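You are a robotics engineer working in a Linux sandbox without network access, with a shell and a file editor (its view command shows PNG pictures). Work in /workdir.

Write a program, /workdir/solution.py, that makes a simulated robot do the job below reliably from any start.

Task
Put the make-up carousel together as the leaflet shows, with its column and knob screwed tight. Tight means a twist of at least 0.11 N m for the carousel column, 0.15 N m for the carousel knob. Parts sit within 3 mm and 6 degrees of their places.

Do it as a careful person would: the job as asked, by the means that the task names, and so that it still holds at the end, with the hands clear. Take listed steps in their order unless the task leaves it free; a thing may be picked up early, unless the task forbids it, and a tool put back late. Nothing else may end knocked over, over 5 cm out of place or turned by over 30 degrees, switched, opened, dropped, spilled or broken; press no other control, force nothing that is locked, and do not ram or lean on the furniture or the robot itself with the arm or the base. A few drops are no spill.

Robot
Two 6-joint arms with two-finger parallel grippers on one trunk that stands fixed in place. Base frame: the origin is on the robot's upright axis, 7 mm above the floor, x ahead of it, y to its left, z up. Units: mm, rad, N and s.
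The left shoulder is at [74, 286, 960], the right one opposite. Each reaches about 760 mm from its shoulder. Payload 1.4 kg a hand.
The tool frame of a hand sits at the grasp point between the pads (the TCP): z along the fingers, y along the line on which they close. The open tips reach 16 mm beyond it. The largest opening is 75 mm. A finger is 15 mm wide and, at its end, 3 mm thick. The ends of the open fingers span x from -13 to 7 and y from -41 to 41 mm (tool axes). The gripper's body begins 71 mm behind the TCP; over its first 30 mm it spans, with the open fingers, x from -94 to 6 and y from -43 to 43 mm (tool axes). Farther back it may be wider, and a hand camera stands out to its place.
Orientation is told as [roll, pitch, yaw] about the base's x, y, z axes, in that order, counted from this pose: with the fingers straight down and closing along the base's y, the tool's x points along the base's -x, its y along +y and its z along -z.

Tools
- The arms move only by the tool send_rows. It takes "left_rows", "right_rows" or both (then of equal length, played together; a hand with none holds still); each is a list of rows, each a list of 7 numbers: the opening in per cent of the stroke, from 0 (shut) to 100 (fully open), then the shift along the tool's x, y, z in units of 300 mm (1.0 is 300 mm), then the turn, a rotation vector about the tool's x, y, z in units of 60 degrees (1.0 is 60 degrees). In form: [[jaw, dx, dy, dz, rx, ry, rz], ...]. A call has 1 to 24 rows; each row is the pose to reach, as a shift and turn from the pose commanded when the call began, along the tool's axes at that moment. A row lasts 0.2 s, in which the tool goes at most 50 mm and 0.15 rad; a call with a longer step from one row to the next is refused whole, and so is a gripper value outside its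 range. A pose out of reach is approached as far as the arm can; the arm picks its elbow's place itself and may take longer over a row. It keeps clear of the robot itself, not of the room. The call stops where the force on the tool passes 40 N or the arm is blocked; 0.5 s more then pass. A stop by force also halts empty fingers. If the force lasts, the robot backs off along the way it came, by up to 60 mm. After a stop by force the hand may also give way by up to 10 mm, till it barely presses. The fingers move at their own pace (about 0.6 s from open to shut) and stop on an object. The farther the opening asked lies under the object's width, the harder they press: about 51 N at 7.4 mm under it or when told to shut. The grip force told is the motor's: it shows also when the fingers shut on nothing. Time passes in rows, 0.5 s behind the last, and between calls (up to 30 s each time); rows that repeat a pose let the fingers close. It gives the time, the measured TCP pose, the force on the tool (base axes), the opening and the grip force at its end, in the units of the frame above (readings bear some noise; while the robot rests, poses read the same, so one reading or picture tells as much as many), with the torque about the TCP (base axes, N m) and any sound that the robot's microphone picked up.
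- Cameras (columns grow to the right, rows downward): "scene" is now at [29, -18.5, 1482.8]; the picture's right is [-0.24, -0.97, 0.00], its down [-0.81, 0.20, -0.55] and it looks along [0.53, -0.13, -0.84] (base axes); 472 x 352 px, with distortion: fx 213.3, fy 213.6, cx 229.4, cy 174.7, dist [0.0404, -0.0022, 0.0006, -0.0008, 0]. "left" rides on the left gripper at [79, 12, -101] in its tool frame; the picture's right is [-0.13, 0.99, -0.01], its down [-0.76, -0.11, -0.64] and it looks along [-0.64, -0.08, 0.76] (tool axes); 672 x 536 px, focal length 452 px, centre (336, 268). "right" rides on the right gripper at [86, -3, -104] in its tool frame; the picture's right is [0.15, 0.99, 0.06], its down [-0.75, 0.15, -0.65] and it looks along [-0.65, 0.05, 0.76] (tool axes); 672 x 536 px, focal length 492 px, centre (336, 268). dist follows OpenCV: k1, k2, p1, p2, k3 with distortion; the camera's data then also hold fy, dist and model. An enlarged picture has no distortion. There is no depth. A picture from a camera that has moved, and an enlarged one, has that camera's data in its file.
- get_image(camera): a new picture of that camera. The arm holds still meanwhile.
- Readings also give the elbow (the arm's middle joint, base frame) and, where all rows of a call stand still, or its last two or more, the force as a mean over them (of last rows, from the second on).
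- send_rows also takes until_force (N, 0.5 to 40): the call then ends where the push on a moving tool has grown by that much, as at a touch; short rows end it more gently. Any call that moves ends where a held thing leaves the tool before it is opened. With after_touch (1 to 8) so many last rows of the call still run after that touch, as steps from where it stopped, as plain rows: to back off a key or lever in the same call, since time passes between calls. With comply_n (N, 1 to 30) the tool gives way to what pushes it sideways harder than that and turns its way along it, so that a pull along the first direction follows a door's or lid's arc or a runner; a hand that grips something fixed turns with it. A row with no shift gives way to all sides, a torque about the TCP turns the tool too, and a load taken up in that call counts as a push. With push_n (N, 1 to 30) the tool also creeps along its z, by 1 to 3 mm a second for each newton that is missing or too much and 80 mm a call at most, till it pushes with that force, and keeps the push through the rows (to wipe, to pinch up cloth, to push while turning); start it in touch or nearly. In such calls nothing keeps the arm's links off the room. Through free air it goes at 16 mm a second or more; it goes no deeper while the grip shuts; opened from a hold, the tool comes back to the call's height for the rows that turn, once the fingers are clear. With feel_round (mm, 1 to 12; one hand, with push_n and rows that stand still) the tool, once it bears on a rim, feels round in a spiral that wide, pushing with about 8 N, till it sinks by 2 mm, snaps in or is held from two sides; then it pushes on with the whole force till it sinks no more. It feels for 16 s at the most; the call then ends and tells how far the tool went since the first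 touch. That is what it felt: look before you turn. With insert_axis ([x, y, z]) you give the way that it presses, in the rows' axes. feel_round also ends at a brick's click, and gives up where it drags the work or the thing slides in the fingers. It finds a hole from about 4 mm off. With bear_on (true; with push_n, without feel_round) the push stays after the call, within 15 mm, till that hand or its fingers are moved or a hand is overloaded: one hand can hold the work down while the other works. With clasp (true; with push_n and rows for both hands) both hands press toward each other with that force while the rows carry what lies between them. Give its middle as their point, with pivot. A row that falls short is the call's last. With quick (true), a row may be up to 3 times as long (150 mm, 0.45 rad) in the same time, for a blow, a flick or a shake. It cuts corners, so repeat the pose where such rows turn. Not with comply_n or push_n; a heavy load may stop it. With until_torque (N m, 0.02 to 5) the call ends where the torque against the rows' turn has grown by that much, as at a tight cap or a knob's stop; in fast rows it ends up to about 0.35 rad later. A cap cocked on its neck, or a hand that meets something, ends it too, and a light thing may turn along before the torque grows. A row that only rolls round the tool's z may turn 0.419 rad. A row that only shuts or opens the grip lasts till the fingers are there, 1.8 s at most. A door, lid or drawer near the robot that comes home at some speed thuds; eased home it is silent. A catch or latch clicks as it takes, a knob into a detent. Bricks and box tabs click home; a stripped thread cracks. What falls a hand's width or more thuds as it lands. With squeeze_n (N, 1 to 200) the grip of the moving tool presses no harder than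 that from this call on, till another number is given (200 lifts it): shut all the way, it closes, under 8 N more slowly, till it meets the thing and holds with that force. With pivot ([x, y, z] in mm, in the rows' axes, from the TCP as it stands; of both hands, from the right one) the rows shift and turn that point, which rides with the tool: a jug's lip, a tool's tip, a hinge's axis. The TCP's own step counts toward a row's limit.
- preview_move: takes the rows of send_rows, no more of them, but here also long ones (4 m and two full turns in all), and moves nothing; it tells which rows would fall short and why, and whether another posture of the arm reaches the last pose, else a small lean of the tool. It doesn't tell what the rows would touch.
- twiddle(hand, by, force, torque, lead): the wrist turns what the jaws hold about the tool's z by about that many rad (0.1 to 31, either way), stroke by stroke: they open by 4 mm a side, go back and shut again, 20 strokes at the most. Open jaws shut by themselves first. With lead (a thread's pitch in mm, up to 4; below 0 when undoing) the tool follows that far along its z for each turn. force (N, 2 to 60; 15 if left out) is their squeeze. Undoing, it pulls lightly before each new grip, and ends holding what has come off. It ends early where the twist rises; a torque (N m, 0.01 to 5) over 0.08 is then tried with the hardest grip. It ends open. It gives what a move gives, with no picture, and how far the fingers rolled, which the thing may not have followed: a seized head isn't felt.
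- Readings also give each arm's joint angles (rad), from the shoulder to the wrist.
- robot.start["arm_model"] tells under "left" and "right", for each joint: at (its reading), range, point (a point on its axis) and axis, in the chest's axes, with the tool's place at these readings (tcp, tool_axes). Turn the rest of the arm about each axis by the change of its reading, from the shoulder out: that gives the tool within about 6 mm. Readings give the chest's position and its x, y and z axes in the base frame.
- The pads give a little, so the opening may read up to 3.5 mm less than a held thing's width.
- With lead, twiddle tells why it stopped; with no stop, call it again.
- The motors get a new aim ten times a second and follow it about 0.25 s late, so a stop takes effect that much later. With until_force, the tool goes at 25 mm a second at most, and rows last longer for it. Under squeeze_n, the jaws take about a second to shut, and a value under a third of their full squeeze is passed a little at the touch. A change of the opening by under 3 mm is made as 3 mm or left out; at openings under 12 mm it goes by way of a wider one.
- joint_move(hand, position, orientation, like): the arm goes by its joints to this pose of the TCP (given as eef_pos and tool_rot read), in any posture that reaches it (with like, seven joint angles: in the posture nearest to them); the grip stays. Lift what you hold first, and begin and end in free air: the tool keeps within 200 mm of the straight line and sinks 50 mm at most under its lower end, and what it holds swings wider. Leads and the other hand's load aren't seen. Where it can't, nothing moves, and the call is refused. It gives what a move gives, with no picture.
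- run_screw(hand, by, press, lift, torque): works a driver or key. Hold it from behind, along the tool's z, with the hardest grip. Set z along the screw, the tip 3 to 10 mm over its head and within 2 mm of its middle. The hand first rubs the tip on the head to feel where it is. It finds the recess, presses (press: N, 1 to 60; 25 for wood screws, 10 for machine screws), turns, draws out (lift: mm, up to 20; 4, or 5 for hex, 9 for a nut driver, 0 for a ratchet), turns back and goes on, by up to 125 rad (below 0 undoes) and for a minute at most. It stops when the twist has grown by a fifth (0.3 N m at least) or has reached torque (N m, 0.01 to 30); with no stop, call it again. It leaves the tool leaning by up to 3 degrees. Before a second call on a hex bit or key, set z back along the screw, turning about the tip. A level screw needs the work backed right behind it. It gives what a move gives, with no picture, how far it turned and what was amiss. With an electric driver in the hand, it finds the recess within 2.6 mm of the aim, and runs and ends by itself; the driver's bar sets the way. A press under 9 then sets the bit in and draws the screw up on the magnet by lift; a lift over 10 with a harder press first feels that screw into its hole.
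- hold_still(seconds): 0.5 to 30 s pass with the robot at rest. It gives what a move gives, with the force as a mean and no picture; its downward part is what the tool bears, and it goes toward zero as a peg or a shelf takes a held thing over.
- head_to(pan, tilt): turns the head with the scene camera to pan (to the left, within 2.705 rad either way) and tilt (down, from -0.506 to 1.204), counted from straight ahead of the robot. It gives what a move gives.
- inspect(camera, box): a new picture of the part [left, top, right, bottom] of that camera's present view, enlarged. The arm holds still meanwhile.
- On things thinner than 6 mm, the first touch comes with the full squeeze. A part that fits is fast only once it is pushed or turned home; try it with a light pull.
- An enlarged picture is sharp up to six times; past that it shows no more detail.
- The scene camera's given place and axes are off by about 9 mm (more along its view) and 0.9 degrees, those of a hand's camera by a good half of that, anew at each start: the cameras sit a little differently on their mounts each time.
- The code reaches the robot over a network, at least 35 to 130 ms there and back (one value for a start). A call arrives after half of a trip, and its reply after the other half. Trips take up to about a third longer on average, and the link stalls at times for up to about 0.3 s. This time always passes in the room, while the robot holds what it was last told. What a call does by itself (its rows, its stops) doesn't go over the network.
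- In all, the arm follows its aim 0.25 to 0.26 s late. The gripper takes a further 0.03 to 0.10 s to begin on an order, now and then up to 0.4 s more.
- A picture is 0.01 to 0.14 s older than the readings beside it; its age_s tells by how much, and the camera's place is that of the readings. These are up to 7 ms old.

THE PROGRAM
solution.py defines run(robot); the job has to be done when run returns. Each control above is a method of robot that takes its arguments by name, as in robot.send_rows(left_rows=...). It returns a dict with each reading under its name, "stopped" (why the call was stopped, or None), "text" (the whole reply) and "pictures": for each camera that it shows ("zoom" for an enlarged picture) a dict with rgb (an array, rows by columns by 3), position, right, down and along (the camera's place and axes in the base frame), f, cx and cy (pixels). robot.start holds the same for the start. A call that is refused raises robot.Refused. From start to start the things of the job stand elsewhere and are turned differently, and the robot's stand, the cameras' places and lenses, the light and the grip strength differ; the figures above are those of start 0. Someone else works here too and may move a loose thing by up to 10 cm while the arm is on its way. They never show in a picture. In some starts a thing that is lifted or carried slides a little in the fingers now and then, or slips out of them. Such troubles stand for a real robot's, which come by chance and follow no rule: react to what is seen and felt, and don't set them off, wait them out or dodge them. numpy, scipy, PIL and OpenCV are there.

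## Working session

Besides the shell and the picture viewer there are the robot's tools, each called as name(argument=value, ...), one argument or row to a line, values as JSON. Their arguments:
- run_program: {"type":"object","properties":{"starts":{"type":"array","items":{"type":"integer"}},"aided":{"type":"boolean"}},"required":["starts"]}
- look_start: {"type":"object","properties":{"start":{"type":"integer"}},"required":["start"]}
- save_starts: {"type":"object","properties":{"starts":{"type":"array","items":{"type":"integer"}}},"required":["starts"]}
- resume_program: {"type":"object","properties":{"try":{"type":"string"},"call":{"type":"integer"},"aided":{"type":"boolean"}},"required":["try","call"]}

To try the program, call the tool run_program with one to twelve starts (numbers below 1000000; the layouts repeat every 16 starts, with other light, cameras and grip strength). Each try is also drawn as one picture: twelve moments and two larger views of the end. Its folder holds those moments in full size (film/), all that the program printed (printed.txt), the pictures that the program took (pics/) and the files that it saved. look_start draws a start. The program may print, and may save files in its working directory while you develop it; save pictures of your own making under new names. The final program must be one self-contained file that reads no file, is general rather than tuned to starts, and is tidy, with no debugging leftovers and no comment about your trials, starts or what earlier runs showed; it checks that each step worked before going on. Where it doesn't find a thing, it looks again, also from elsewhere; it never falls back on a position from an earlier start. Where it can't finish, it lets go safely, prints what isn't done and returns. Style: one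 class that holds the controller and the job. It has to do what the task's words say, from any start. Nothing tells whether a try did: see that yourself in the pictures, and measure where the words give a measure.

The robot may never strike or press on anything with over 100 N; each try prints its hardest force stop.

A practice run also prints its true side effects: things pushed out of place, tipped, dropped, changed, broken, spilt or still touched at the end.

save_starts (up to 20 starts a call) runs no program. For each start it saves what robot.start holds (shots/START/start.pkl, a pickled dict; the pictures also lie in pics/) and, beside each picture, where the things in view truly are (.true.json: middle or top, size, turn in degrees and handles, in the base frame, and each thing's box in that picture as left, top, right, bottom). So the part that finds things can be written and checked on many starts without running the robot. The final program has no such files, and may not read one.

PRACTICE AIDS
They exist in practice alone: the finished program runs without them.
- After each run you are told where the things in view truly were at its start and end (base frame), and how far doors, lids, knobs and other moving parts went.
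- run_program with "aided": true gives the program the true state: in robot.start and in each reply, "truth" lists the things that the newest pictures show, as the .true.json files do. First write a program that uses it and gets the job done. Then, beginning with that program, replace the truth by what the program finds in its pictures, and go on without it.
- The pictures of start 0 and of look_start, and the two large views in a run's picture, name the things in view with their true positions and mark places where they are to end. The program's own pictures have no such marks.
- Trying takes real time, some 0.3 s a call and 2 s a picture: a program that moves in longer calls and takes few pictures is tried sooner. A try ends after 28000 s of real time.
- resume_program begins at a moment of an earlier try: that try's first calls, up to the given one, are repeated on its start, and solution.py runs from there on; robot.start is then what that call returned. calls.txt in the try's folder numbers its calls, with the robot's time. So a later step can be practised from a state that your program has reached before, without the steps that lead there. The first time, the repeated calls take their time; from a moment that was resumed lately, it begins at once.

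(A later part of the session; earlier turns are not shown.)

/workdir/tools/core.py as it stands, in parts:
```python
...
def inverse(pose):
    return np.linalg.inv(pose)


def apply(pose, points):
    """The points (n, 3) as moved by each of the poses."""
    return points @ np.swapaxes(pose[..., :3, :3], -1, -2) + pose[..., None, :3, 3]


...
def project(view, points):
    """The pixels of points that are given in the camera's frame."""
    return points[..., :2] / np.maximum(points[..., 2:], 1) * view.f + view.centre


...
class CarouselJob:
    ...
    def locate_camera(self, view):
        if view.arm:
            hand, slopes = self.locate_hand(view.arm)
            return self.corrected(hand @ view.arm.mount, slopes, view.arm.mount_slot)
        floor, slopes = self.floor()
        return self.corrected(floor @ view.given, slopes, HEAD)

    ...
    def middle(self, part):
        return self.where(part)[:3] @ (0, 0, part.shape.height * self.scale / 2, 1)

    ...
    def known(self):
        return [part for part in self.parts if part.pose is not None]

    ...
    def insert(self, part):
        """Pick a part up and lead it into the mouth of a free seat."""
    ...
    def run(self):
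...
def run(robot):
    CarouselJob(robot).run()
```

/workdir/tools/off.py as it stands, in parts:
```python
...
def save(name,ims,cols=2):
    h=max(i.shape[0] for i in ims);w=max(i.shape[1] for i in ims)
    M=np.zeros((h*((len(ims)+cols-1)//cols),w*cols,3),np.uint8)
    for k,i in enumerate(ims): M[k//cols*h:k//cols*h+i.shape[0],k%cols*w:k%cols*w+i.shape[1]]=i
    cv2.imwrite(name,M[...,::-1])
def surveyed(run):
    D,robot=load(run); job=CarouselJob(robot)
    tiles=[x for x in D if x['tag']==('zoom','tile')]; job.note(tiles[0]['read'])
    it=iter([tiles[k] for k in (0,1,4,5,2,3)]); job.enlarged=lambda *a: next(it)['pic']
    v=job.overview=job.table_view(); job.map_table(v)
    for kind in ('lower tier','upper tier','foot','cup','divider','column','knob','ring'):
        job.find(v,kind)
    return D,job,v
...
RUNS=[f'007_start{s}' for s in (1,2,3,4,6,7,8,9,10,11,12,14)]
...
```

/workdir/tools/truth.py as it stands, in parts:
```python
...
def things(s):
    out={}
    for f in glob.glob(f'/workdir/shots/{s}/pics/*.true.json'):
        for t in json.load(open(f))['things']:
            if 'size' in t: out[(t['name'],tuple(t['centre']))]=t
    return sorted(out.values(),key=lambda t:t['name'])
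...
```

```bash
cd /workdir && cat src/e_handling.py
```

```text
    # ------------------------------------------------------------ getting to know the scene

    def loose(self):
        return [part for part in self.known() if not (part.arm or part.fitted)]

    def survey(self):
        """Clear the view of the table, check the loose parts and search for lost ones."""
        for arm in self.arms:
            self.park(arm)
        view = self.overview = self.table_view()
        self.look(view)
        for part in self.loose():
            if part.seen is False:
                self.lose(part)
        self.map_table(view)
        for usual, kind in itertools.product((True, False), SEARCH_ORDER):
            self.find(view, kind, usual)
        self.map_table(view)

    def viewpoints(self, arm, point, distance=250):
        """The hand poses, in free air, from which its camera looks at a point."""
        yaw, tilt, roll = np.multiply(grid(range(0, 360, 15), range(-45, 20, 15), (-25, 0, 25)), DEG)
        poses = (shift(*point) @ turn("z", yaw) @ turn("x", roll) @ TOOL_DOWN @ turn("y", -tilt)
                 @ shift(*-arm.mount[:3] @ (0, 0, distance, 1)))
        return poses[np.isfinite(self.pose_costs(arm, poses, STROKE, rise=-40))]

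    def calibrate(self, arm):
        """Learn an arm's errors from pictures of its fingers, and of the parts in many postures."""
        points = sorted((self.middle(part) for part in self.known() if part.kind != "divider"),
                        key=lambda point: length(point[:2] - arm.base[:2, 3]))
        poses = np.vstack([self.viewpoints(arm, point, 280) for point in points[:5]])
        joints = self.joints_at(arm, poses) * (2, 1, 1, 1, 1.5, 0.7)
        novelty = 9 - length(joints - joints.mean(0))
        for opening in (STROKE * share for share in (0.15, 0.5, 1, 1, 1, 1)):
            chosen = novelty.argmax()
            novelty = np.minimum(novelty, length(joints - joints[chosen]))
            changed, arm.jaw = arm.jaw != opening, opening
            self.travel(arm, poses[chosen])
            view = self.hand_view(arm)
            if changed:
                self.observe_fingers(view)
            self.look(view)
        self.park(arm)

    def reach_to(self, points):
        """How far points lie from each arm's upright axis."""
        return np.array([length(points[..., :2] - arm.base[:2, 3]) for arm in self.arms])

    def room_beside(self, part, points):
        """How far spots on the table lie from a part, or from the holder that it stands in."""
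        middle = self.middle(part)
        if self.in_holder(part):
            return length(points[:, :2] - middle[:2]) - 55
        if self.where(part)[2, 2] > 0.7:
            return length(points[:, :2] - middle[:2]) - part.shape.radius * self.scale
        return self.distance(part, points + middle * UP)

    def choose_spot(self):
        """Choose where to build: on the table, near both arms, with few parts in the way."""
        x, y = grid(np.arange(370, 600, 8), np.arange(-240, 200, 8))
        spots = np.c_[x, y, 0 * x]
        radius = self.lower.shape.radius * self.scale
        reach = self.reach_to(spots)
        cost = (reach[1] + 0.6 * reach[0] + 2 * np.maximum(reach.max(0) - 560, 0)
                + 30 * np.maximum(radius - 12 - on_map(self.table_room, spots), 0)
                + 30 * np.maximum(radius + 15 - on_map(self.free_room, spots), 0))
        for part in self.known():
            if part is not self.foot:
                overlap = np.maximum(radius + 15 - self.room_beside(part, spots), 0)
                cost += 30 * overlap if self.in_holder(part) else 25 * (overlap > 0)
        self.spot = spots[cost.argmin()]

    def room_for(self, part, spots):
        """How much bare table would be left round a part at each of the spots."""
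        room = np.min([on_map(self.table_room, spots), on_map(self.free_room, spots),
                       length((spots - self.spot)[:, :2]) - self.lower.shape.radius * self.scale - 10]
                      + [self.room_beside(other, spots) for other in self.known()
                         if other is not part], 0)
        return room - max(part.shape.radius, part.shape.height / 2) * self.scale

    def free_spots(self, part):
        """A few bare spots that a part fits on: handy for either arm, and for both."""
        x, y = grid(np.arange(320, 700, 10), np.arange(-500, 500, 10))
        spots = np.c_[x, y, 0 * x]
        room = self.room_for(part, spots)
        cost = 2 * np.maximum(50 - room, 0) + 100 * np.maximum(12 - room, 0)
        reach = abs(self.reach_to(spots) - 400)
        return spots[[(cost + way).argmin() for way in (*reach, reach.max(0))]]

    # ------------------------------------------------------------ handling

    def resting_places(self, part):
        """Poses in which a part can be left on the table for a while."""
        rests = np.eye(4)[None]
        if part.shape.colour == "gold":
            rests = np.r_[self.rest_poses(part)[::4], rests]
        return (shift(*self.free_spots(part).T)[:, None] @ rests).reshape(-1, 4, 4)

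    def take(self, part, goals):
        """Pick a part up so that it can be set at one of the goals.

        A part out of reach is dragged nearer. Where no grip serves both ends, the
        part is first set down on the table in a handier way.
        """
        grips = self.grips(part)
        for _ in range(5):
            here = self.grip_costs(part, self.where(part)[None], grips)[:, 0]
            if np.isinf(here.min()):
                self.tow(part)
                continue
            there = self.grip_costs(part, goals, grips).min((1, 3))
            if (here.min(2) + there).min() < 6:
                return self.pick(part, grips, here + there[..., None])
            rests = self.resting_places(part)
            between = self.grip_costs(part, rests, grips).min(3)
            costs = sum((between + end[:, None]).min((0, 2)) for end in (here.min(2), there))
            if np.isinf(costs.min()):
                break
            best = costs.argmin()
            self.pick(part, grips, here + between[:, best, :, None])
            self.set_down(part, rests[[best]])
        raise RuntimeError(f"no grip brings the {part.kind} to its place")

    def plan_tow(self, part):
        """The arm, its pose and opening, and the step that drag a part nearer over bare table."""
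        middle, pose = self.middle(part), self.where(part)
        steps = (spins(24)[:, None] @ shift([45, 70, 95]))[..., :3, 3].reshape(-1, 3)
        costs = self.reach_to(middle + steps).min(0) + sum(
            3 * np.maximum(10 - self.room_for(part, middle + share * steps), 0) for share in (0.5, 1))
        step = steps[costs.argmin()]
        frame = pose @ turn("z", np.arctan2(step[1], step[0]) - heading(pose))
        yaw, tilt, roll = np.multiply(grid(range(-40, 41, 10), range(30, 71, 2), range(-105, 106, 15)), DEG)
        plans = []
        for arm, (*point, opening) in itertools.product(self.arms, TOWS.get(part.kind, ())):
            x, y = middle[:2] - arm.base[:2, 3]
            hands = (shift(*apply(frame, self.scale * np.array([point]))[0])
                     @ turn("z", np.arctan2(y, x) + yaw) @ TOOL_DOWN @ turn("y", -tilt)
                     @ turn("z", roll) @ shift(z=-11.5))
            askew = (hands[:, :3, 1] @ pose[:3, 2]) ** 2 + hands[:, 2, 1] ** 2
            costs = self.pose_costs(arm, hands, opening, (self.other(arm),)) + askew
            if np.isfinite(costs.min()):
                plans.append((costs.min(), arm, hands[costs.argmin()], opening, step))
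        if not plans:
            raise RuntimeError(f"the {part.kind} is out of reach")
        return min(plans, key=lambda plan: plan[0])[1:]

    def tow(self, part):
        arm, hand, opening, step = self.plan_tow(part)
        self.park(self.other(arm))
        self.reach_for(arm, part, inverse(self.where(part)) @ hand, opening)
        self.nudge(arm, -8 * UP)
        self.set_jaw(arm, 0, 12)
        self.move(arm, shift(*step) @ self.hand(arm), 5)
        self.put(part, shift(*step) @ self.where(part), 2 * NUDGED)
        self.back_off(arm, opening)
        self.survey()
        if part.pose is None:
            raise RuntimeError(f"the {part.kind} was lost from sight")

    def pick(self, part, grips, costs):
        """Pick a part up with the cheapest arm and grip."""
        side, way, spin = np.unravel_index(costs.argmin(), costs.shape)
        arm, grip = self.arms[side], grips.poses[way, spin]
        self.park(self.other(arm))
        self.reach_for(arm, part, grip, self.opening_for(part))
        self.close_on(arm, part, grip)
        self.move(arm, shift(z=RISE) @ self.hand(arm), 10)
        self.check_hold(part)

    def reach_for(self, arm, part, grip, opening, rise=RISE):
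        """Bring the open fingers round a part, watching it on the way."""
        planned = self.where(part)
        arm.jaw = STROKE
        self.travel(arm, backed_off(planned @ grip, rise))
        for height in (0.45 * rise, 0):
            self.look(self.hand_view(arm))
            self.confirm(part)
            if length((self.where(part) - planned)[:3, 3]) > 15:
                raise RuntimeError(f"the {part.kind} has moved")
            arm.jaw = opening
            pose = backed_off(self.where(part) @ grip, height)
            self.move(arm, pose, 10)
            self.settle(arm, pose, 1.5)

    def close_on(self, arm, part, grip):
        """Shut the fingers on a part, which centres it between them."""
        self.set_jaw(arm, 0, GRIPS[part.kind].squeeze)
        width = GRIPS[part.kind].width * self.scale
        if not 0.85 * width - 1.6 < arm.opening < 1.1 * width + 3:
            raise RuntimeError(f"the fingers missed the {part.kind}")
        hand, pose = self.hand(arm), self.where(part)
        closing, centre = (pose @ grip)[:3, [1, 3]].T
        across = hand[:3, 1] * (hand[:3, 1] @ (hand[:3, 3] - centre))
        self.put(part, shift(*across) @ swing(closing, hand[:3, 1], centre) @ pose,
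                 (0.7, 0.25, 0.7, 0.015, 0.03, 0.01), arm=arm, frame=hand, kept=(1, 0, 1, 0, 1, 0))

    def still_held(self, part):
        return part.arm.opening > 0.5 * GRIPS[part.kind].width - 0.6

    def check_hold(self, part):
        """See how a part sits in the fingers, and that it still does."""
        if not self.still_held(part):
            raise RuntimeError(f"the {part.kind} slipped out of the fingers")
        self.loosen(part, 0.1 * SLIPPED, self.hand(part.arm))
        self.look(self.hand_view(part.arm))

    def bring_over(self, part, goals, height):
        """Carry a held part to above the handiest of the goals; gives that goal."""
        arm, grip = part.arm, GRIPS[part.kind]
        goals = (goals[:, None] @ grip.spins).reshape(-1, 4, 4)
        hands = shift(z=3) @ goals @ inverse(part.pose)
        costs = lean_costs(hands) + self.pose_costs(arm, hands, self.opening_for(part), rise=height - 3)
        if np.isinf(costs.min()):
            raise RuntimeError(f"the {part.kind} can't be put in place as it is held")
        self.travel(arm, shift(z=height - 3) @ hands[costs.argmin()])
        return goals[costs.argmin()]

    def steer(self, part, pose, tolerance=None, pace=10):
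        """Move a held part to a pose; with a tolerance, till its origin is that near."""
        self.move(part.arm, pose @ inverse(part.pose), pace)
        if tolerance:
            self.settle(part.arm, pose @ inverse(part.pose), tolerance, pose[:3, 3])

    def back_off(self, arm, opening, rise=RISE - 10):
        """Stop pushing, open the fingers so far and draw them away."""
        self.play(arm, straight(arm.aim, arm.read, 2))
        self.set_jaw(arm, opening)
        self.move(arm, backed_off(self.hand(arm), rise), 10)

    def let_go(self, part, pose, spreads, parent=None):
        """Take the hand from a part that is to stay at about this pose, and look at it."""
        arm = part.arm
        self.put(part, pose, spreads, parent)
        self.back_off(arm, self.opening_for(part))
        self.set_jaw(arm, STROKE)
        self.look(self.hand_view(arm))

    def set_down(self, part, goals):
        """Set a held part on the table, at one of the goals."""
        goal = self.bring_over(part, goals, RISE)
        self.check_hold(part)
        self.steer(part, shift(z=8) @ goal, 3)
        self.steer(part, shift(z=-8) @ goal, pace=3)
        pose = shift(*(self.where(part) - goal)[:2, 3]) @ goal
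        self.let_go(part, pose, (2, 2, 0.1, 0.003, 0.003, 0.03))

    def set_aside(self, part):
        """Move a part to a bare spot, resting as it does now."""
        pose = shift(*-self.middle(part)[:2]) @ self.where(part)
        turns = spins(8 if pose[2, 2] < 0.7 or part.shape.fold > 1 else 1)
        goals = (shift(*self.free_spots(part).T)[:, None] @ turns @ pose).reshape(-1, 4, 4)
        self.take(part, goals)
        self.set_down(part, goals)
```

```bash
cd /workdir && cat src/f_job.py; cat tools/dev.py tools/devsol.py tools/ed.py tools/st.py; cat tools/sum.sh tools/lg.sh tools/ov.sh build.sh
```

```text
    # ------------------------------------------------------------ fitting

    def clear_spot(self):
        for part in self.loose():
            room = self.room_beside(part, self.spot[None])[0] - self.lower.shape.radius * self.scale
            if room < 10 and not (part is self.foot or self.in_holder(part)):
                self.set_aside(part)

    def place_foot(self):
        """Set the foot where both arms can work on it."""
        self.next_part("foot")
        self.choose_spot()
        self.clear_spot()
        goals = shift(*self.spot)[None]
        self.take(self.foot, goals)
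        self.set_down(self.foot, goals)
        self.confirm(self.foot)
        self.foot.fitted = True

    def next_part(self, kind):
        """A part of a kind that is still to be fitted; it is searched for if need be."""
        for search in (self.survey, self.search, None):
            parts = [part for part in self.known() if part.kind == kind and not part.fitted]
            if parts:
                return max(parts, key=lambda part: (bool(part.arm or part.parent), self.random.random()))
            if search:
                search()
        raise RuntimeError(f"a {kind} is nowhere to be seen")

    def free_seats(self, kind):
        seats = self.scaled(PLACES[kind].seats)
        for part in self.of_kind(kind):
            if part.fitted:
                seats = seats[length((seats - part.seat)[:, :3, 3]) > 10]
        return seats

    def carrier_for(self, part):
        return self.of_kind(PLACES[part.kind].on)[0]

    def seat_of(self, part):
        """Where a part is to sit, in the world."""
        return self.where(self.carrier_for(part)) @ part.seat

    def offset(self, part):
        """A part's pose, counted from its seat."""
        return inverse(self.seat_of(part)) @ self.where(part)

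    def insert(self, part):
        """Pick a part up and lead it into the mouth of a free seat."""
        carrier, seats = self.carrier_for(part), self.free_seats(part.kind)
        mouth = PLACES[part.kind].mouth * self.scale
        if not part.arm:
            self.take(part, self.where(carrier) @ seats)
        arm, frame = part.arm, self.where(carrier)
        part.seat = inverse(frame) @ self.bring_over(part, frame @ seats, mouth + 30)
        # A divider comes down clear of the hub, then finds its slot by leaning on it.
        outward = unit(frame[:3, :2] @ part.seat[:2, 3]) * (part.kind == "divider")
        for _ in range(4):
            for spare, tolerance in ((13, 1.5), (3.5, 0.7)):
                self.check_hold(part)
                self.look(self.head_view(self.middle(part)), [part, carrier])
                self.steer(part, shift(*2.5 * outward + (mouth + spare) * UP) @ self.seat_of(part),
                           tolerance)
            self.nudge(arm, -4.5 * outward, -13 * UP)
            self.loosen(self.foot, 0.3 * NUDGED)
            for radius in (3, 6, None):
                if self.offset(part)[2, 3] < mouth - 5:
                    return
                if radius:
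                    self.wiggle(arm, radius)
            self.steer(part, shift(z=mouth + 20) @ self.seat_of(part))
            self.loosen(part, 0.5 * SLIPPED, self.hand(arm))
        raise RuntimeError(f"the {part.kind} doesn't go into its seat")

    def lay_on(self, kind):
        """Bring the next part of a kind to its seat, or to the start of its thread."""
        part, thread = self.next_part(kind), PLACES[kind].thread
        self.insert(part)
        arm = part.arm
        self.nudge(arm, (thread - self.offset(part)[2, 3] - 5) * UP)
        if self.offset(part)[2, 3] > thread + 2:
            self.wiggle(arm, 4)
        self.let_go(part, shift(z=thread) @ self.seat_of(part), (2, 2, 3, 0.04, 0.04, 0.04),
                    self.carrier_for(part))
        self.check_seat(part, arm, thread)

    def confirm(self, part):
        """Make sure that a part was seen where it is thought to be."""
        if not part.seen:
            self.look(self.head_view(self.middle(part)), [part])
        if part.seen is False:
            raise RuntimeError(f"the {part.kind} isn't where it should be")

    def views_of(self, part, arm):
        """Views of a part: from the head, then from a hand's camera on ever new sides."""
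        yield self.head_view(self.middle(part))
        poses = self.viewpoints(arm, self.middle(part))
        eyes, novelty = (poses @ arm.mount)[:, :3, 3], np.inf
        for _ in range(min(3, len(poses))):
            novelty = np.minimum(novelty, length(eyes - (self.hand(arm) @ arm.mount)[:3, 3]))
            self.travel(arm, poses[novelty.argmax()])
            yield self.hand_view(arm)
        self.park(arm)
        yield self.head_view(self.middle(part))

    def sits(self, part, thread):
        """Whether a part is in its seat, or on the start of its thread above it."""
        offset = shift(z=-thread) @ self.offset(part)
        angles = turn_vector(offset @ turn("z", -heading(offset) * (part.shape.fold == 1)))
        return length(offset[:3, 3]) < 2.5 + thread / 3 and length(angles) < 5 * DEG

    def check_seat(self, part, arm, thread=0):
        """Look till a part is seen to sit right, and take it as fitted from then on."""
        views = self.views_of(part, arm)
        while not (part.seen and self.sits(part, thread)):
            view = next(views, None)
            if view is None:
                raise RuntimeError(f"the {part.kind} doesn't sit right")
            self.loosen(part, (1, 1, 2, 0.03, 0.03, 0.03))
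            self.look(view)
        spin = turn("z", heading(self.offset(part)) * (part.shape.fold > 2))
        self.put(part, shift(z=thread) @ self.seat_of(part) @ spin,
                 (0.3, 0.3, 0.4 + thread / 3, 0.005, 0.005, 0.01), part.parent,
                 kept=(0, 0, 0, 0, 0, part.shape.fold > 2))
        part.fitted = True

    # ------------------------------------------------------------ screwing

    def plan_stroke(self, arm, part):
        """The grips on a part along the longest clockwise stroke that an arm has room for."""
        grip, best, best_worth = GRIPS[part.kind], None, 4
        contact = self.scaled(grip.contacts[-1, 0])
        for hand in grip.hands[grip.hands[:, 2, 2] < -0.6]:
            grips = spins(48)[::-1] @ contact @ hand
            good = np.isfinite(self.pose_costs(arm, self.where(part) @ grips, self.opening_for(part),
                                               (part,), -8))
            for first in np.flatnonzero(good & ~np.roll(good, 1)):
                count = np.roll(good, -first).argmin()
                if count * hand[2, 2] ** 2 > best_worth:
                    best, best_worth = np.roll(grips, -first, 0)[:count], count * hand[2, 2] ** 2
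        if best is None:
            raise RuntimeError(f"there is no room to turn the {part.kind}")
        return best

    def plan_brace(self, arm):
        """A divider to hold the carousel by, and a grip on it that leans far outward."""
        dividers = self.of_kind("divider")
        spin, depth, tilt = grid((0, np.pi), (-20, -10, 10, 20), np.r_[-55:-30:5, 45:80:5] * DEG)
        grips = (self.scaled(shift(depth, 0, 38)) @ turn("z", spin) @ TOOL_DOWN @ turn("y", -tilt)
                 @ shift(1.5, 0, -10))
        poses = np.array([self.where(part) @ grips for part in dividers])
        balls = move_balls(inverse(self.where(self.lower)) @ poses, self.moving_balls(arm, 0))
        # The space above the carousel belongs to the hand that screws.
        intrusion = (np.minimum(160 - length(balls[..., :2]), balls[..., 2] - 100) + balls[..., 3])
        costs = (self.pose_costs(arm, poses, 20, (self.other(arm),), 40)
                 + 0.03 * intrusion.max(-1) + (tilt < 0))
        if np.isinf(costs.min()):
            raise RuntimeError("there is no room to hold the carousel")
        which, way = np.unravel_index(costs.argmin(), costs.shape)
        return dividers[which], grips[way]

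    def sweep(self, arm, poses, **options):
        """Take the hand through poses, pressing down a little and losing its sideways lag."""
        lag = (arm.aim - arm.read)[:3, 3]
        fades = np.linspace(1, 0, len(poses))
        try:
            self.play(arm, [shift(*lag[:2] * fade, -4) @ self.reading_for(arm, pose)
                            for pose, fade in zip(poses, fades)], **options)
        except RuntimeError:
            # Fingers that slide round a part are told as having lost it.
            if "held thing" not in self.reply["stopped"]:
                raise

    def run_down(self, arm, part):
        """Turn a part stroke by stroke; True once it withstands the twist.

        A stroke starts with a firm grip, which tightens a part that is down. It goes
        on with a light one, which slips where the part meets its seat.
        """
        grips = self.plan_stroke(arm, part)
        opening = self.opening_for(part)
        self.reach_for(arm, part, grips[0], opening, 40)
        for turns in np.arange(0, MOST_TURNS, (len(grips) - 1) / 48):
            height = max(PLACES[part.kind].thread - PITCH * turns, 0)
            poses = shift(z=height - self.offset(part)[2, 3]) @ self.where(part) @ grips
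            self.settle(arm, poses[0], 1.5)
            self.set_jaw(arm, 0, 36)
            if arm.opening < 0.7 * GRIPS[part.kind].width:
                raise RuntimeError(f"the fingers missed the {part.kind}")
            self.sweep(arm, poses[1:3])
            if self.reply[arm.name + "_wrist_torque"][2] > TIGHT:
                return True
            self.sweep(arm, poses[3:], squeeze_n=10)
            self.play(arm, [arm.read])
            self.set_jaw(arm, opening)
            reached = length(turn_vector(inverse(poses) @ self.hand(arm))).argmin()
            self.sweep(arm, poses[reached::-1])
        return False

    def screw(self, kind):
        """Screw a part tight, while the other hand keeps the carousel from turning along."""
        part = self.of_kind(kind)[0]
        arm = self.arms[self.reach_to(self.middle(part)).argmin()]
        helper = self.other(arm)
        self.park(arm)
        divider, grip = self.plan_brace(helper)
        self.reach_for(helper, divider, grip, 20, 40)
        self.set_jaw(helper, 0, 45)
        tight = self.run_down(arm, part)
        self.loosen(self.foot, 0.5 * NUDGED)
        self.back_off(arm, self.opening_for(part))
        self.back_off(helper, 20, 35)
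        self.park(helper)
        if not tight:
            raise RuntimeError(f"the {kind} doesn't get tight")
        part.fitted = False
        self.put(part, self.seat_of(part), (0.5, 0.5, 3, 0.02, 0.02, 0), part.parent)
        self.set_jaw(arm, STROKE)
        self.look(self.hand_view(arm))
        self.check_seat(part, arm)

    # ------------------------------------------------------------ the whole job

    def search(self):
        """Look over the table for lost parts with the hands' cameras."""
        for arm, x, y in itertools.product(self.arms, (420, 600), (90, 320)):
            poses = self.viewpoints(arm, np.array([x, y * arm.side, 0]), 380)
            if len(poses) and len(self.known()) < len(self.parts):
                self.park(self.other(arm))
                arm.jaw = STROKE
                self.travel(arm, poses[(poses @ arm.mount)[:, 2, 2].argmin()])
                view = self.hand_view(arm)
                self.look(view)
                for usual, kind in itertools.product((True, False), SEARCH_ORDER):
                    self.find(view, kind, usual)

    def prepare(self):
        """Find the parts, and learn the errors of the arms and cameras on them."""
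        self.note(self.robot.head_to(pan=0, tilt=0.97))
        self.survey()
        if len(self.known()) < 5:
            raise RuntimeError("the parts are not to be seen")
        for arm in self.arms:
            self.calibrate(arm)
        self.survey()

    def recover(self):
        """After a mishap: get the hands clear and see anew where everything is."""
        for arm in sorted(self.arms, key=lambda arm: -arm.read[2, 3]):
            part = self.held(arm)
            if part and not self.still_held(part):
                self.lose(part)
            if self.held(arm):
                self.move(arm, shift(z=40) @ self.hand(arm))
                if part.kind == "divider":
                    return
                self.set_down(part, self.resting_places(part))
            elif self.gaps(arm, self.robot_balls(arm)).min() < 20:
                self.back_off(arm, min(arm.opening + 14, STROKE), 35)
        self.survey()

    def persist(self, step, *arguments):
        """Carry a step out, starting over after mishaps; False if it doesn't succeed."""
        for attempt in range(ATTEMPTS):
            try:
                if attempt:
                    self.recover()
                step(*arguments)
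                return True
            except (RuntimeError, self.robot.Refused) as trouble:
                print(f"Trouble: {trouble}.")
        return False

    def run(self):
        steps = [("finding the parts", self.prepare), ("placing the foot", self.place_foot)]
        for kind, place in PLACES.items():
            steps += [(f"fitting the {kind}", self.lay_on, kind)] * COUNTS.get(kind, 1)
            if place.thread:
                steps.append((f"tightening the {kind}", self.screw, kind))
        while steps and self.persist(*steps[0][1:]):
            steps.pop(0)
        self.persist(self.survey)
        print("Not done: " + ", ".join(step[0] for step in steps) if steps else "The carousel is built.")


def run(robot):
    CarouselJob(robot).run()
"""development wrapper: logging, overlays, checkpoints"""
import os; os.environ['OMP_NUM_THREADS']=os.environ['OPENBLAS_NUM_THREADS']='1'
import sys,pickle,time,traceback,functools; sys.path.insert(0,'/workdir/tools')
from off import *
def tw(T): return np.r_[T[:3,3],turn_vector(T)/DEG].round(1)
def show(a):
    if isinstance(a,Record): return getattr(a,'kind',None) or getattr(a,'name','view')
    if isinstance(a,np.ndarray): return str(a[:3,3].round(1)) if a.shape==(4,4) else str(a.round(1)) if a.size<7 else '#%d'%len(a)
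    if isinstance(a,float): return '%.2f'%a
    if isinstance(a,(list,tuple)): return '['+','.join(map(show,a))+']'
    return str(a)[:30]
class Proxy:
    def __init__(s,robot,n=0): s._r=robot; s.start=robot.start; s.Refused=robot.Refused; s.n=n; s.truth=robot.start.get('truth')
    def __getattr__(s,name):
        def f(**kw):
            s.n+=1; r=getattr(s._r,name)(**kw)
            if r.get('pictures') and 'truth' in r: s.truth=r['truth']
            return r
        return f
class Dev(CarouselJob):
    depth=0
    def log(s,*a): print(f"{s.robot.n:4d} {s.reply['time_s']:4.0f}"+' '*s.depth,*a,file=open('log.txt','a'))
    def checkpoint(s,name):
        d={k:v for k,v in vars(s).items() if k not in('robot','depth','fits')}
        if d['overview']: d['overview']=Record(**{**vars(s.overview),'image':None,'fields':{}})
        pickle.dump((s.robot.n,d),open(f'cp{s.robot.n}.pkl','wb')); s.log('CHECKPOINT',name)
    @classmethod
    def restore(cls,robot,path):
        s=cls.__new__(cls); n,d=pickle.load(open(path,'rb')); vars(s).update(d)
        if robot: s.robot=Proxy(robot,n)
        return s
    def fit(s,view,part,*a,**k):
        f=super().fit(view,part,*a,**k); part.last=max(getattr(part,'last',(0,0)),(f.score,len(f.edges)) if f else (0,0)); return f
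    def look(s,view,parts=None):
        ps=parts or s.known(); before=[p.pose.copy() for p in ps]; h=view.arm and s.hand(view.arm)
        for p in ps: p.last=(0,0)
        if KEEP:
            d={k:v for k,v in vars(s).items() if k not in('robot','depth','overview','lens','table_room','free_room','holder')}; d['truth']=s.robot.truth
            v=Record(**{**vars(view),'image':cv2.imencode('.jpg',view.image.round().astype(np.uint8),[1,97])[1],'fields':{}})
            pickle.dump((d,v,parts),open(f'v{s.robot.n:04d}.pkl','wb'))
        super().look(view,parts)
        t=''
        for p,b in zip(ps,before):
            if p.seen is not None or p.arm:
                d=inverse(b)@p.pose; t+=f" {p.kind[:3]}{'*' if p.arm else ''}{'' if p.seen else '?' if p.seen is None else '!'}{p.last[0]*100:.0f}"
                if length(d[:3,3])>1.2 or length(turn_vector(d))>.03: t+=f"({length(d[:3,3]):.1f},{length(turn_vector(d))/DEG:.0f}d)"
        s.log('look',view.arm.name[0]+' %.1f'%length((s.hand(view.arm)-h)[:3,3]) if view.arm else 'H',t)
        cv2.imwrite(f'o{s.robot.n:04d}.jpg',overlay(s,view,sc=1.5)[...,::-1])
    def settle(s,arm,pose,*a,**k):
        n=s.robot.n; super().settle(arm,pose,*a,**k); H=s.hand(arm)
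        s.log('settled',s.robot.n-n,(H-pose)[:3,3].round(1),'%.1fd'%(length(turn_vector(H@inverse(pose)))/DEG),'lag',(arm.aim-arm.read)[:3,3].round(0),'room %.2f'%joint_room(arm.joints))
    def set_jaw(s,arm,*a,**k):
        super().set_jaw(arm,*a,**k)
        if arm.jaw==0: s.log('jaw',arm.opening,s.reply[arm.name+'_grip_force'])
KEEP=True
def traced(name):
    g=getattr(Dev,name)
    def f(s,*a,**k):
        s.log(name,*map(show,a)); s.depth+=1; t=time.process_time()
        try: return g(s,*a,**k)
        except Exception as e:
            if not getattr(e,'told',0): s.log('RAISE',repr(e)[:250]); e.told=1
            raise
        finally: s.depth-=1
    f.__name__=name; setattr(Dev,name,f)
for n in 'survey calibrate take pick reach_for bring_over let_go set_down set_aside place_foot lay_on tow screw recover search wiggle check_seat run_down'.split():
    if hasattr(Dev,n): traced(n)
def _off(s,part):
    r=CarouselJob.offset(s,part)
    if sys._getframe(1).f_code.co_name in('insert','lay_on','sits'): s.log('offset',sys._getframe(1).f_code.co_name,tw(r))
    return r
Dev.offset=_off
def _sweep(s,arm,poses,**k):
    CarouselJob.sweep(s,arm,poses,**k); s.log('sweep',len(poses),s.reply[arm.name+'_wrist_torque'][2],s.reply[arm.name+'_grip_force'],(s.hand(arm)-poses[-1])[:3,3].round(),s.reply['stopped'] or '')
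Dev.sweep=_sweep
def _persist(s,step,*a):
    r=CarouselJob.persist(s,step,*a); s.checkpoint('%s %s %s cpu %.0f'%(step.__name__,a,r,time.process_time())); return r
Dev.persist=_persist
def main(robot,cp=None):
    s=Dev.restore(robot,cp) if cp else Dev(Proxy(robot))
    core.print=lambda *a: s.log('PRINT',*a)
    try: s.run()
    except Exception: s.log('CRASH',traceback.format_exc())
import sys; sys.path.insert(0,'/workdir/tools')
from dev import *
def run(robot): main(robot)
"""tiny edit helper: sub(file, old, new)"""
import glob
def sub(old,new,count=1):
    hits=[f for f in glob.glob('/workdir/src/[a-z]_*.py') if old in open(f).read()]
    assert len(hits)==1,(len(hits),old[:80])
    s=open(hits[0]).read(); assert count==0 or s.count(old)==count,(s.count(old),old[:80])
    open(hits[0],'w').write(s.replace(old,new))
def redef(name,new):
    """replace a whole function/method by name"""
    import re
    for f in glob.glob('/workdir/src/[a-z]_*.py'):
        L=open(f).read().split('\n')
        for i,l in enumerate(L):
            m=re.match(r'( *)def '+name+r'\(',l)
            if m and len(m.group(1))<=4:
                ind=len(m.group(1)); j=i+1
                while j<len(L) and (not L[j].strip() or len(L[j])-len(L[j].lstrip())>ind): j+=1
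                if new.strip():
                    while not L[j-1].strip(): j-=1
                L[i:j]=new.strip('\n').split('\n') if new.strip() else []
                open(f,'w').write('\n'.join(L)); return
    raise KeyError(name)
import sys; sys.path.insert(0,'/workdir/tools')
from off import *
import glob
def state(run,start,n):
    d,v,parts=pickle.load(open(f'/workdir/runs/{run:03d}_start{start}/v{n:04d}.pkl','rb'))
    j=CarouselJob.__new__(CarouselJob)
    cps=sorted(int(f.split('cp')[-1][:-4]) for f in glob.glob(f'/workdir/runs/{run:03d}_start{start}/cp*.pkl'))
    if cps: vars(j).update(pickle.load(open(f'/workdir/runs/{run:03d}_start{start}/cp{([c for c in cps if c<=n] or cps[:1])[-1]}.pkl','rb'))[1])
    vars(j).update(d); v.image=cv2.imdecode(v.image,1).astype(np.float32)
    for p in j.parts: p.shape=SHAPES[p.kind]
    return j,v
def tw(T): return np.r_[T[:3,3],turn_vector(T)/DEG].round(1)
def truth(j,*kinds):
    return [(NAMES.get(t['name'],t['name'])[:3],t['centre'],t.get('yaw'),t.get('tilt')) for t in j.truth or [] if NAMES.get(t['name']) in kinds]
#!/bin/sh
for d in /workdir/runs/$1_start*; do echo "== ${d##*/} $(grep -c 'CHECKPOINT.*True' $d/log.txt) steps; $(grep CHECKP $d/log.txt | tail -1 | awk '{print $1" calls "$2" s cpu "$NF}')"; grep -E 'RAISE|Not done|CRASH|Error|VERDICT' $d/log.txt | sed 's/RuntimeError//; s/RAISE//; s/  */ /g' | cut -c1-${2:-110} | uniq -c -f3 | sed 's/^ *1 //; s/^ *//' ; done
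#!/bin/sh
# lg.sh run start from to [exclude]
awk -v a=$3 -v b=$4 '$1>=a && $1<=b' /workdir/runs/$1_start$2/log.txt | grep -v -E "${5:-xxxx}" | sed -E 's/^ *([0-9]+) +[0-9]+ +/\1 /; s/  +/ /g; s/\[ /[/g; s/\[2,2,.*\]//; s/RuntimeError//' | cut -c1-130
#!/bin/bash
# ov.sh run start cols scale calls...
d=/workdir/runs/$1_start$2; c=$3; s=$4; shift 4; f=""; for n in "$@"; do f="$f $d/o$(printf %04d $n).jpg"; done; python /workdir/tools/mont.py /workdir/tmp/a.png $c $s $f
#!/bin/sh
cd /workdir && cat src/[a-z]_*.py > tools/core.py && python -m py_compile tools/core.py
```

View /workdir/start0/pics/000_scene.png

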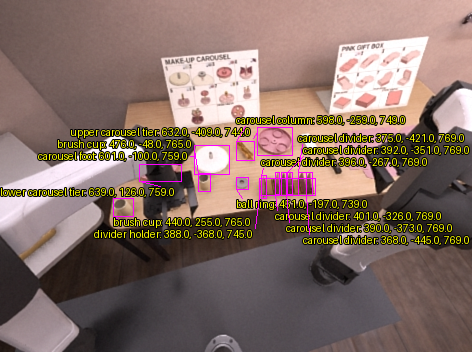

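```bash
cd /workdir && cat tools/off.py tools/truth.py; cat tmp/p4.py; ls runs | tail -20; ls shots | head -40 | tr '\n' ' '; nproc; free -g | head -2; df -h . | tail -1
```

```text
"""offline helpers on recorded data"""
import os; os.environ['OMP_NUM_THREADS']=os.environ['OPENBLAS_NUM_THREADS']='1'
import sys,pickle,time; sys.path.insert(0,'/workdir/tools')
from core import *
import core
cv2.setNumThreads(1)
np.set_printoptions(precision=2,suppress=True,linewidth=170)
NAMES={'carousel foot':'foot','ball ring':'ring','lower carousel tier':'lower tier','carousel divider':'divider','upper carousel tier':'upper tier','brush cup':'cup','carousel column':'column','carousel knob':'knob'}
def load(run):
    D=pickle.load(open(f'/workdir/runs/{run}/rec.pkl','rb'))['rec']
    start={'pictures':{'scene':None}}
    for h in('left','right'):
        r=[x for x in D if x['tag'][0]==h][0]; start['pictures'][h]=r['pic']; start.update({k:v for k,v in r['read'].items() if k.startswith(h)})
    return D,Record(start=start)
def overlay(job,view,parts=None,sc=1.5,col=(0,255,0)):
    img=cv2.resize(view.image.clip(0,255).astype(np.uint8),None,fx=sc,fy=sc,interpolation=cv2.INTER_CUBIC)
    C=inverse(job.locate_camera(view)[0])
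    for p in parts or job.known():
        T=job.where(p); e=job.visible_edges(view,p,T,C@T)
        for q in project(view,apply(C@T,e[:,:3])): cv2.circle(img,tuple(np.round((q+.5)*sc*8-4).astype(int)),7,col,-1,cv2.LINE_AA,3)
    return img
def save(name,ims,cols=2):
    h=max(i.shape[0] for i in ims);w=max(i.shape[1] for i in ims)
    M=np.zeros((h*((len(ims)+cols-1)//cols),w*cols,3),np.uint8)
    for k,i in enumerate(ims): M[k//cols*h:k//cols*h+i.shape[0],k%cols*w:k%cols*w+i.shape[1]]=i
    cv2.imwrite(name,M[...,::-1])
def surveyed(run):
    D,robot=load(run); job=CarouselJob(robot)
    tiles=[x for x in D if x['tag']==('zoom','tile')]; job.note(tiles[0]['read'])
    it=iter([tiles[k] for k in (0,1,4,5,2,3)]); job.enlarged=lambda *a: next(it)['pic']
    v=job.overview=job.table_view(); job.map_table(v)
    for kind in ('lower tier','upper tier','foot','cup','divider','column','knob','ring'):
        job.find(v,kind)
    return D,job,v
def errors(job,truth,off=0):
    out=[]
    for p in job.parts:
        if p.pose is None: out.append([np.nan]*3); continue
        m=job.middle(p)+[0,0,job.state[0]]
        c=np.array([t['centre'] for t in truth if NAMES.get(t['name'])==p.kind]+[[0,0,0]]); out.append(m-c[length(c-m+off).argmin()])
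    return np.array(out)
RUNS=[f'007_start{s}' for s in (1,2,3,4,6,7,8,9,10,11,12,14)]
def aligned(job,truth):
    E=errors(job,truth); E=errors(job,truth,np.nanmedian(E,0)); k=~np.isnan(E[:,0]); E=E[k]; X=np.array([job.middle(p) for p in job.known()]); w=np.ones(len(E))
    for it in range(8):
        X=X-w@X/w.sum(); E=E-w@E/w.sum(); t=np.cross(UP,X); E=E-t*(w@(t*E).sum(1))/(w@(t*t).sum(1)); w=1/(1+length(E)**2)
    return E
import json,glob,pickle
def things(s):
    out={}
    for f in glob.glob(f'/workdir/shots/{s}/pics/*.true.json'):
        for t in json.load(open(f))['things']:
            if 'size' in t: out[(t['name'],tuple(t['centre']))]=t
    return sorted(out.values(),key=lambda t:t['name'])
if __name__=='__main__':
  for s in range(16):
    st=pickle.load(open(f'shots/{s}/start.pkl','rb'))
    T=things(s)
    f=[t for t in T if 'foot' in t['name']][0]
    print('==',s,'foot',f['size'][0],'z',f['foot_top_z'][0], 'f',[round(st['pictures'][k]['f']) for k in ('scene','left','right')],st['pictures']['scene']['rgb'].shape,st['pictures']['left']['rgb'].shape)
    nd=0
    for t in T:
        if 'carousel divider' in t['name']:
            nd+=1
            if nd>1: continue
        n=t['name'].replace('carousel ','')
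        if n.split()[0] not in 'ball brush column divider foot knob lower upper'.split(): continue
        print(n.split()[0][:5],int(t['centre'][0]),int(t['centre'][1]),(f"y{int(t['yaw'])} t{t['tilt']}" if n in('column','knob','divider') or t['tilt'] else ''),end='; ')
    print(nd)
import sys; sys.path.insert(0,'tools')
from off import *
from multiprocessing import Pool
def f(run):
    D,j,v=surveyed(run); j.map_table(v); j.choose_spot(); out=f'{run[9:]} spot {j.spot[:2]} '
    j.foot.pose=shift(*j.spot)
    for p in j.known():
        if j.reach_to(j.middle(p)).min()<600: continue
        c=j.grip_costs(p,j.where(p)[None],j.grips(p)); out+=f' {p.kind[:3]} {j.reach_to(j.middle(p)).min():.0f} {c.min():.1f}'
        if np.isinf(c.min()) or j.reach_to(j.middle(p)).min()>680:
            try:
                a,h,o,s=j.plan_tow(p); out+=f' [TOW {a.name} {j.joints_at(a,h)} {o} {s[:2].round()} room {j.room_for(p,j.middle(p)+s*np.array([[0],[.5],[1]])).round()}]'
            except RuntimeError as e: out+=' [%s]'%e
    img=np.dstack([(j.table_room>0)*90+(j.free_room==0)*160]*3).astype(np.uint8)
    for p in j.known():
        if p.kind!='divider': img[j.room_beside(p,MAP_POINTS.reshape(-1,3)).reshape(img.shape[:2])<0,0]=255
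    j.overview.image=None; j.overview.fields={}; del j.enlarged; pickle.dump(j,open(f'tmp/job{run[9:]}.pkl','wb'))
    return out,img[::-1,::-1]
R=Pool(2).map(f,RUNS)
for r in R: print(r[0])
save('tmp/maps.png',[r[1] for r in R],3)
009_start10
009_start26
010_start21
010_start3
010_start40
011_start3
011_start6
011_start9
012_start9
013_start9
014_start9
015_start9
016_start9
017_start0
017_start1
017_start10
017_start11
017_start6
017_start9
018_start6
0 1 10 1011 11 12 13 14 15 16 2 27 3 32 4 43 5 6 7 8 9 2
               total        used        free      shared  buff/cache   available
Mem:               3           0           3           0           0           3
/dev/vda        252G  5.0G   77G   7% /
```

```bash
cd /workdir && ls runs/018_start6 | grep -v -E '^(o|v)[0-9]{4}' | head -30; grep -h -r -o -E ".{0,200}out of reach, appr.{0,300}" runs/01[78]*/ --include=*.txt | cut -c1-500 | sort | uniq -c | sort -rn | head -8; head -c 1500 runs/018_start6/calls.txt
```

```text
calls.txt
cp104.pkl
cp219.pkl
cp277.pkl
cp314.pkl
cp355.pkl
cp384.pkl
cp428.pkl
cp482.pkl
cp513.pkl
cp519.pkl
film
film.png
log.txt
pics
printed.txt
solution.py
      1  187  238     TEXT ["left hand out of reach, approached as far as the arm can: row 10 (row 10: the arm would meet the robot's body; short by 16.0 mm and 0.017 rad)", "left joints allow a turn about the tool's z of: [0.0, -0.873]", 'the left forearm leant on something, up to 28 N', 'stops so far: 2, the hardest at 44 N', "stopped in row 10 (left ha
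      1  186  236     TEXT ['left hand out of reach, approached as far as the arm can: row 1 (row 1: joint 4 at its end (1 is at the shoulder); short by 30.0 mm and 0.122 rad)', "left joints allow a turn about the tool's z of: [0.698, -0.175]", 'stops so far: 1, the hardest at 44 N'] None  [array([2.1 , 0.43, 0.74, 1.77, 1.03, 1.21]), array([-1.13,  0.15,
      1  179  234   TEXT ['left hand out of reach, approached as far as the arm can: row 1 (row 1: joint 4 at its end (1 is at the shoulder); short by 35.0 mm and 0.0 rad)', "left joints allow a turn about the tool's z of: [0.873, -0.175]", 'stops so far: 1, the hardest at 44 N'] None  [array([2.09, 0.42, 0.74, 1.78, 1.02, 1.2 ]), array([-1.13,  0.15,  
      1  178  233  TEXT ['left hand out of reach, approached as far as the arm can: row 2 (row 2: joint 4 at its end (1 is at the shoulder); short by 11.0 mm and 0.0 rad)', "left joints allow a turn about the tool's z of: [0.698, -0.175]", 'stops so far: 1, the hardest at 44 N'] None  [array([2.09, 0.39, 0.8 , 1.77, 1.02, 1.21]), array([-1.13,  0.15,  
      1  176  231  TEXT ['left hand out of reach, approached as far as the arm can: row 1 (row 1: joint 4 at its end (1 is at the shoulder); short by 44.0 mm and 0.0 rad)', "left joints allow a turn about the tool's z of: [0.698, -0.175]", 'stops so far: 1, the hardest at 44 N'] None  [array([2.09, 0.39, 0.81, 1.78, 1.02, 1.23]), array([-1.13,  0.15,  
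      1  175  230  TEXT ['left hand out of reach, approached as far as the arm can: row 1 (row 1: joint 4 at its end (1 is at the shoulder); short by 41.0 mm and 0.0 rad)', "left joints allow a turn about the tool's z of: [0.698, -0.175]", 'stops so far: 1, the hardest at 44 N'] None  [array([2.09, 0.38, 0.83, 1.78, 1.02, 1.24]), array([-1.13,  0.15,  
      1  174  230  TEXT ['left hand out of reach, approached as far as the arm can: row 1 (row 1: joint 4 at its end (1 is at the shoulder); short by 44.0 mm and 0.0 rad)', "left joints allow a turn about the tool's z of: [0.698, -0.175]", 'stops so far: 1, the hardest at 44 N'] None  [array([2.09, 0.36, 0.86, 1.77, 1.02, 1.24]), array([-1.13,  0.15,  
      1  173  229  TEXT ['left hand out of reach, approached as far as the arm can: row 1 (row 1: joint 4 at its end (1 is at the shoulder); short by 42.0 mm and 0.0 rad)', "left joints allow a turn about the tool's z of: [0.698, -0.175]", 'stops so far: 1, the hardest at 44 N'] None  [array([2.09, 0.34, 0.89, 1.77, 1.02, 1.25]), array([-1.13,  0.15,  
1 1.2 s head_to
2 5.0 s send_rows
3 7.8 s send_rows
4 7.9 s inspect
5 8.0 s inspect
6 8.0 s inspect
7 8.1 s inspect
8 8.2 s inspect
9 8.3 s inspect
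10 14.9 s send_rows
11 15.1 s get_image
12 20.5 s send_rows
13 20.6 s get_image
14 24.6 s send_rows
15 25.3 s send_rows
16 25.4 s get_image
17 26.4 s send_rows
18 28.6 s send_rows
19 28.6 s get_image
20 30.0 s send_rows
21 32.4 s send_rows
22 32.5 s get_image
23 35.9 s send_rows
24 37.7 s send_rows
25 37.8 s get_image
26 40.3 s send_rows
27 41.3 s send_rows
28 45.6 s send_rows
29 45.7 s get_image
30 50.3 s send_rows
31 50.4 s get_image
32 56.3 s send_rows
33 58.7 s send_rows
34 58.8 s get_image
35 64.4 s send_rows
36 66.8 s send_rows
37 66.8 s get_image
38 67.9 s send_rows
39 68.0 s get_image
40 69.2 s send_rows
41 71.1 s send_rows
42 72.1 s send_rows
43 72.9 s send_rows
44 74.3 s send_rows
45 75.1 s send_rows
46 79.1 s send_rows
47 79.4 s inspect
48 79.5 s inspect
49 79.6 s inspect
50 79.7 s inspect
51 79.8 s inspect
52 79.9 s inspect
53 81.9 s head_to
54 82.7 s send_rows
55 82.8 s inspect
56 82.9 s inspect
57 83.0 s inspect
58 83.0 s inspect
59 83.1 s inspect
60 83.2 s inspect
61 85.0 s send_rows
62 86.3 s send_rows
63 86.5 s get_image
64 87.8 s send_rows
65 87.9 s get_image
66 88.8 s send_rows
67 92.6 s send_rows
68 92.7 s get_image
69 96.1 s send_rows
70 98.3 s send_rows
71 98.4 s get_image
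72 100.8 s send_rows
73 106.2 s send_rows
74 107.0 s send_rows
75 107.1 s get_image
76 110.7 s send_rows
77 111.5 s send_rows
78 111.6 s g
```

```bash
cd /workdir && cat > tmp/h1.py <<'E'
import sys; sys.path.insert(0,'tools')
from off import *
from multiprocessing import Pool
def f(run):
    D,j,v=surveyed(run); 
    ds=[p for p in j.known() if p.kind=='divider']
    m=np.mean([j.middle(p) for p in ds],0)
    px=project(v,apply(inverse(j.locate_camera(v)[0]),m[None]))[0].astype(int)
    im=np.pad(v.image,((150,150),(200,200),(0,0)))[px[1]+150-85:px[1]+150+85,px[0]+200-150:px[0]+200+150].clip(0,255).astype(np.uint8)
    tr=[x for x in D if x['tag']==('zoom','tile')]
    T={}
    for x in tr:
        for t in x.get('truth') or []:
            if 'divider' in t['name']: T[(t['name'],tuple(t['centre']))]=t
    del j.enlarged; v.fields={}; pickle.dump((j,v,list(T.values())),open(f'tmp/sv{run[9:]}.pkl','wb'))
    return cv2.resize(im,None,fx=1.6,fy=1.6,interpolation=cv2.INTER_CUBIC)
save('tmp/a.png',Pool(2).map(f,RUNS),3)
E
time python tmp/h1.py; python - <<'E'
import sys; sys.path.insert(0,'/workdir/tools')
from truth import *
import numpy as np
for s in list(range(17))+[27,32,43,1011]:
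    T=things(s); h=[t for t in T if 'holder' in t['name']]
    if not h: continue
    h=h[0]; sc=[t for t in T if 'foot' in t['name']][0]['size'][0]/144
    a=np.radians(h['yaw']); R=np.array([[np.cos(a),np.sin(a)],[-np.sin(a),np.cos(a)]])
    L=sorted((*(R@(np.array(t['centre'][:2])-h['centre'][:2])/sc).round(0).astype(int),int((t['yaw']-h['yaw'])%180-90),int(t['tilt'])) for t in T if t['name']=='carousel divider')
    print(s,h['centre'][:2],h['yaw'],' '.join('%d,%d,%d,%d'%l for l in L))
E
```

```text
0 [388.0, -368.0] -103.0 -94,-14,-2,0 -41,3,-6,0 -16,0,0,0 4,3,-8,0 51,-1,0,0 74,-2,-9,0
2 [416.0, -415.0] -122.0 -94,-2,-5,0 -64,-23,-11,0 -37,14,15,0 5,8,8,0 38,-24,-2,0 70,3,-3,0
3 [379.0, -284.0] -89.0 -72,-14,-1,0 -50,0,0,0 -25,-19,2,0 2,-19,-6,0 62,-12,2,0 98,-9,-9,0
9 [416.0, -366.0] -67.0 -94,-18,13,0 -62,-19,6,0 -17,0,0,0 17,0,0,0 41,-3,6,0 76,20,-15,0
11 [520.0, -303.0] -71.0 -84,0,0,0 -42,-27,-7,0 0,-12,-2,0 17,0,0,0 39,1,-9,0
13 [356.0, -340.0] -94.0 -86,0,0,0 -37,-6,-5,0 -4,2,-7,0 17,0,0,0 39,-20,5,0 85,0,0,0
16 [388.0, -368.0] -103.0 -95,-14,-2,0 -41,3,-6,0 -16,0,0,0 4,3,-8,0 51,-1,0,0 74,-2,-9,0
32 [388.0, -368.0] -103.0 -94,-14,-2,0 -41,3,-6,0 -16,0,0,0 4,3,-8,0 51,-1,0,0 74,-2,-9,0
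1011 [379.0, -284.0] -89.0 -72,-14,-1,0 -50,0,0,0 -25,-19,2,0 2,-19,-6,0 62,-12,2,0 98,-9,-9,0
real	0m20.186s
user	0m37.161s
sys	0m1.839s
```

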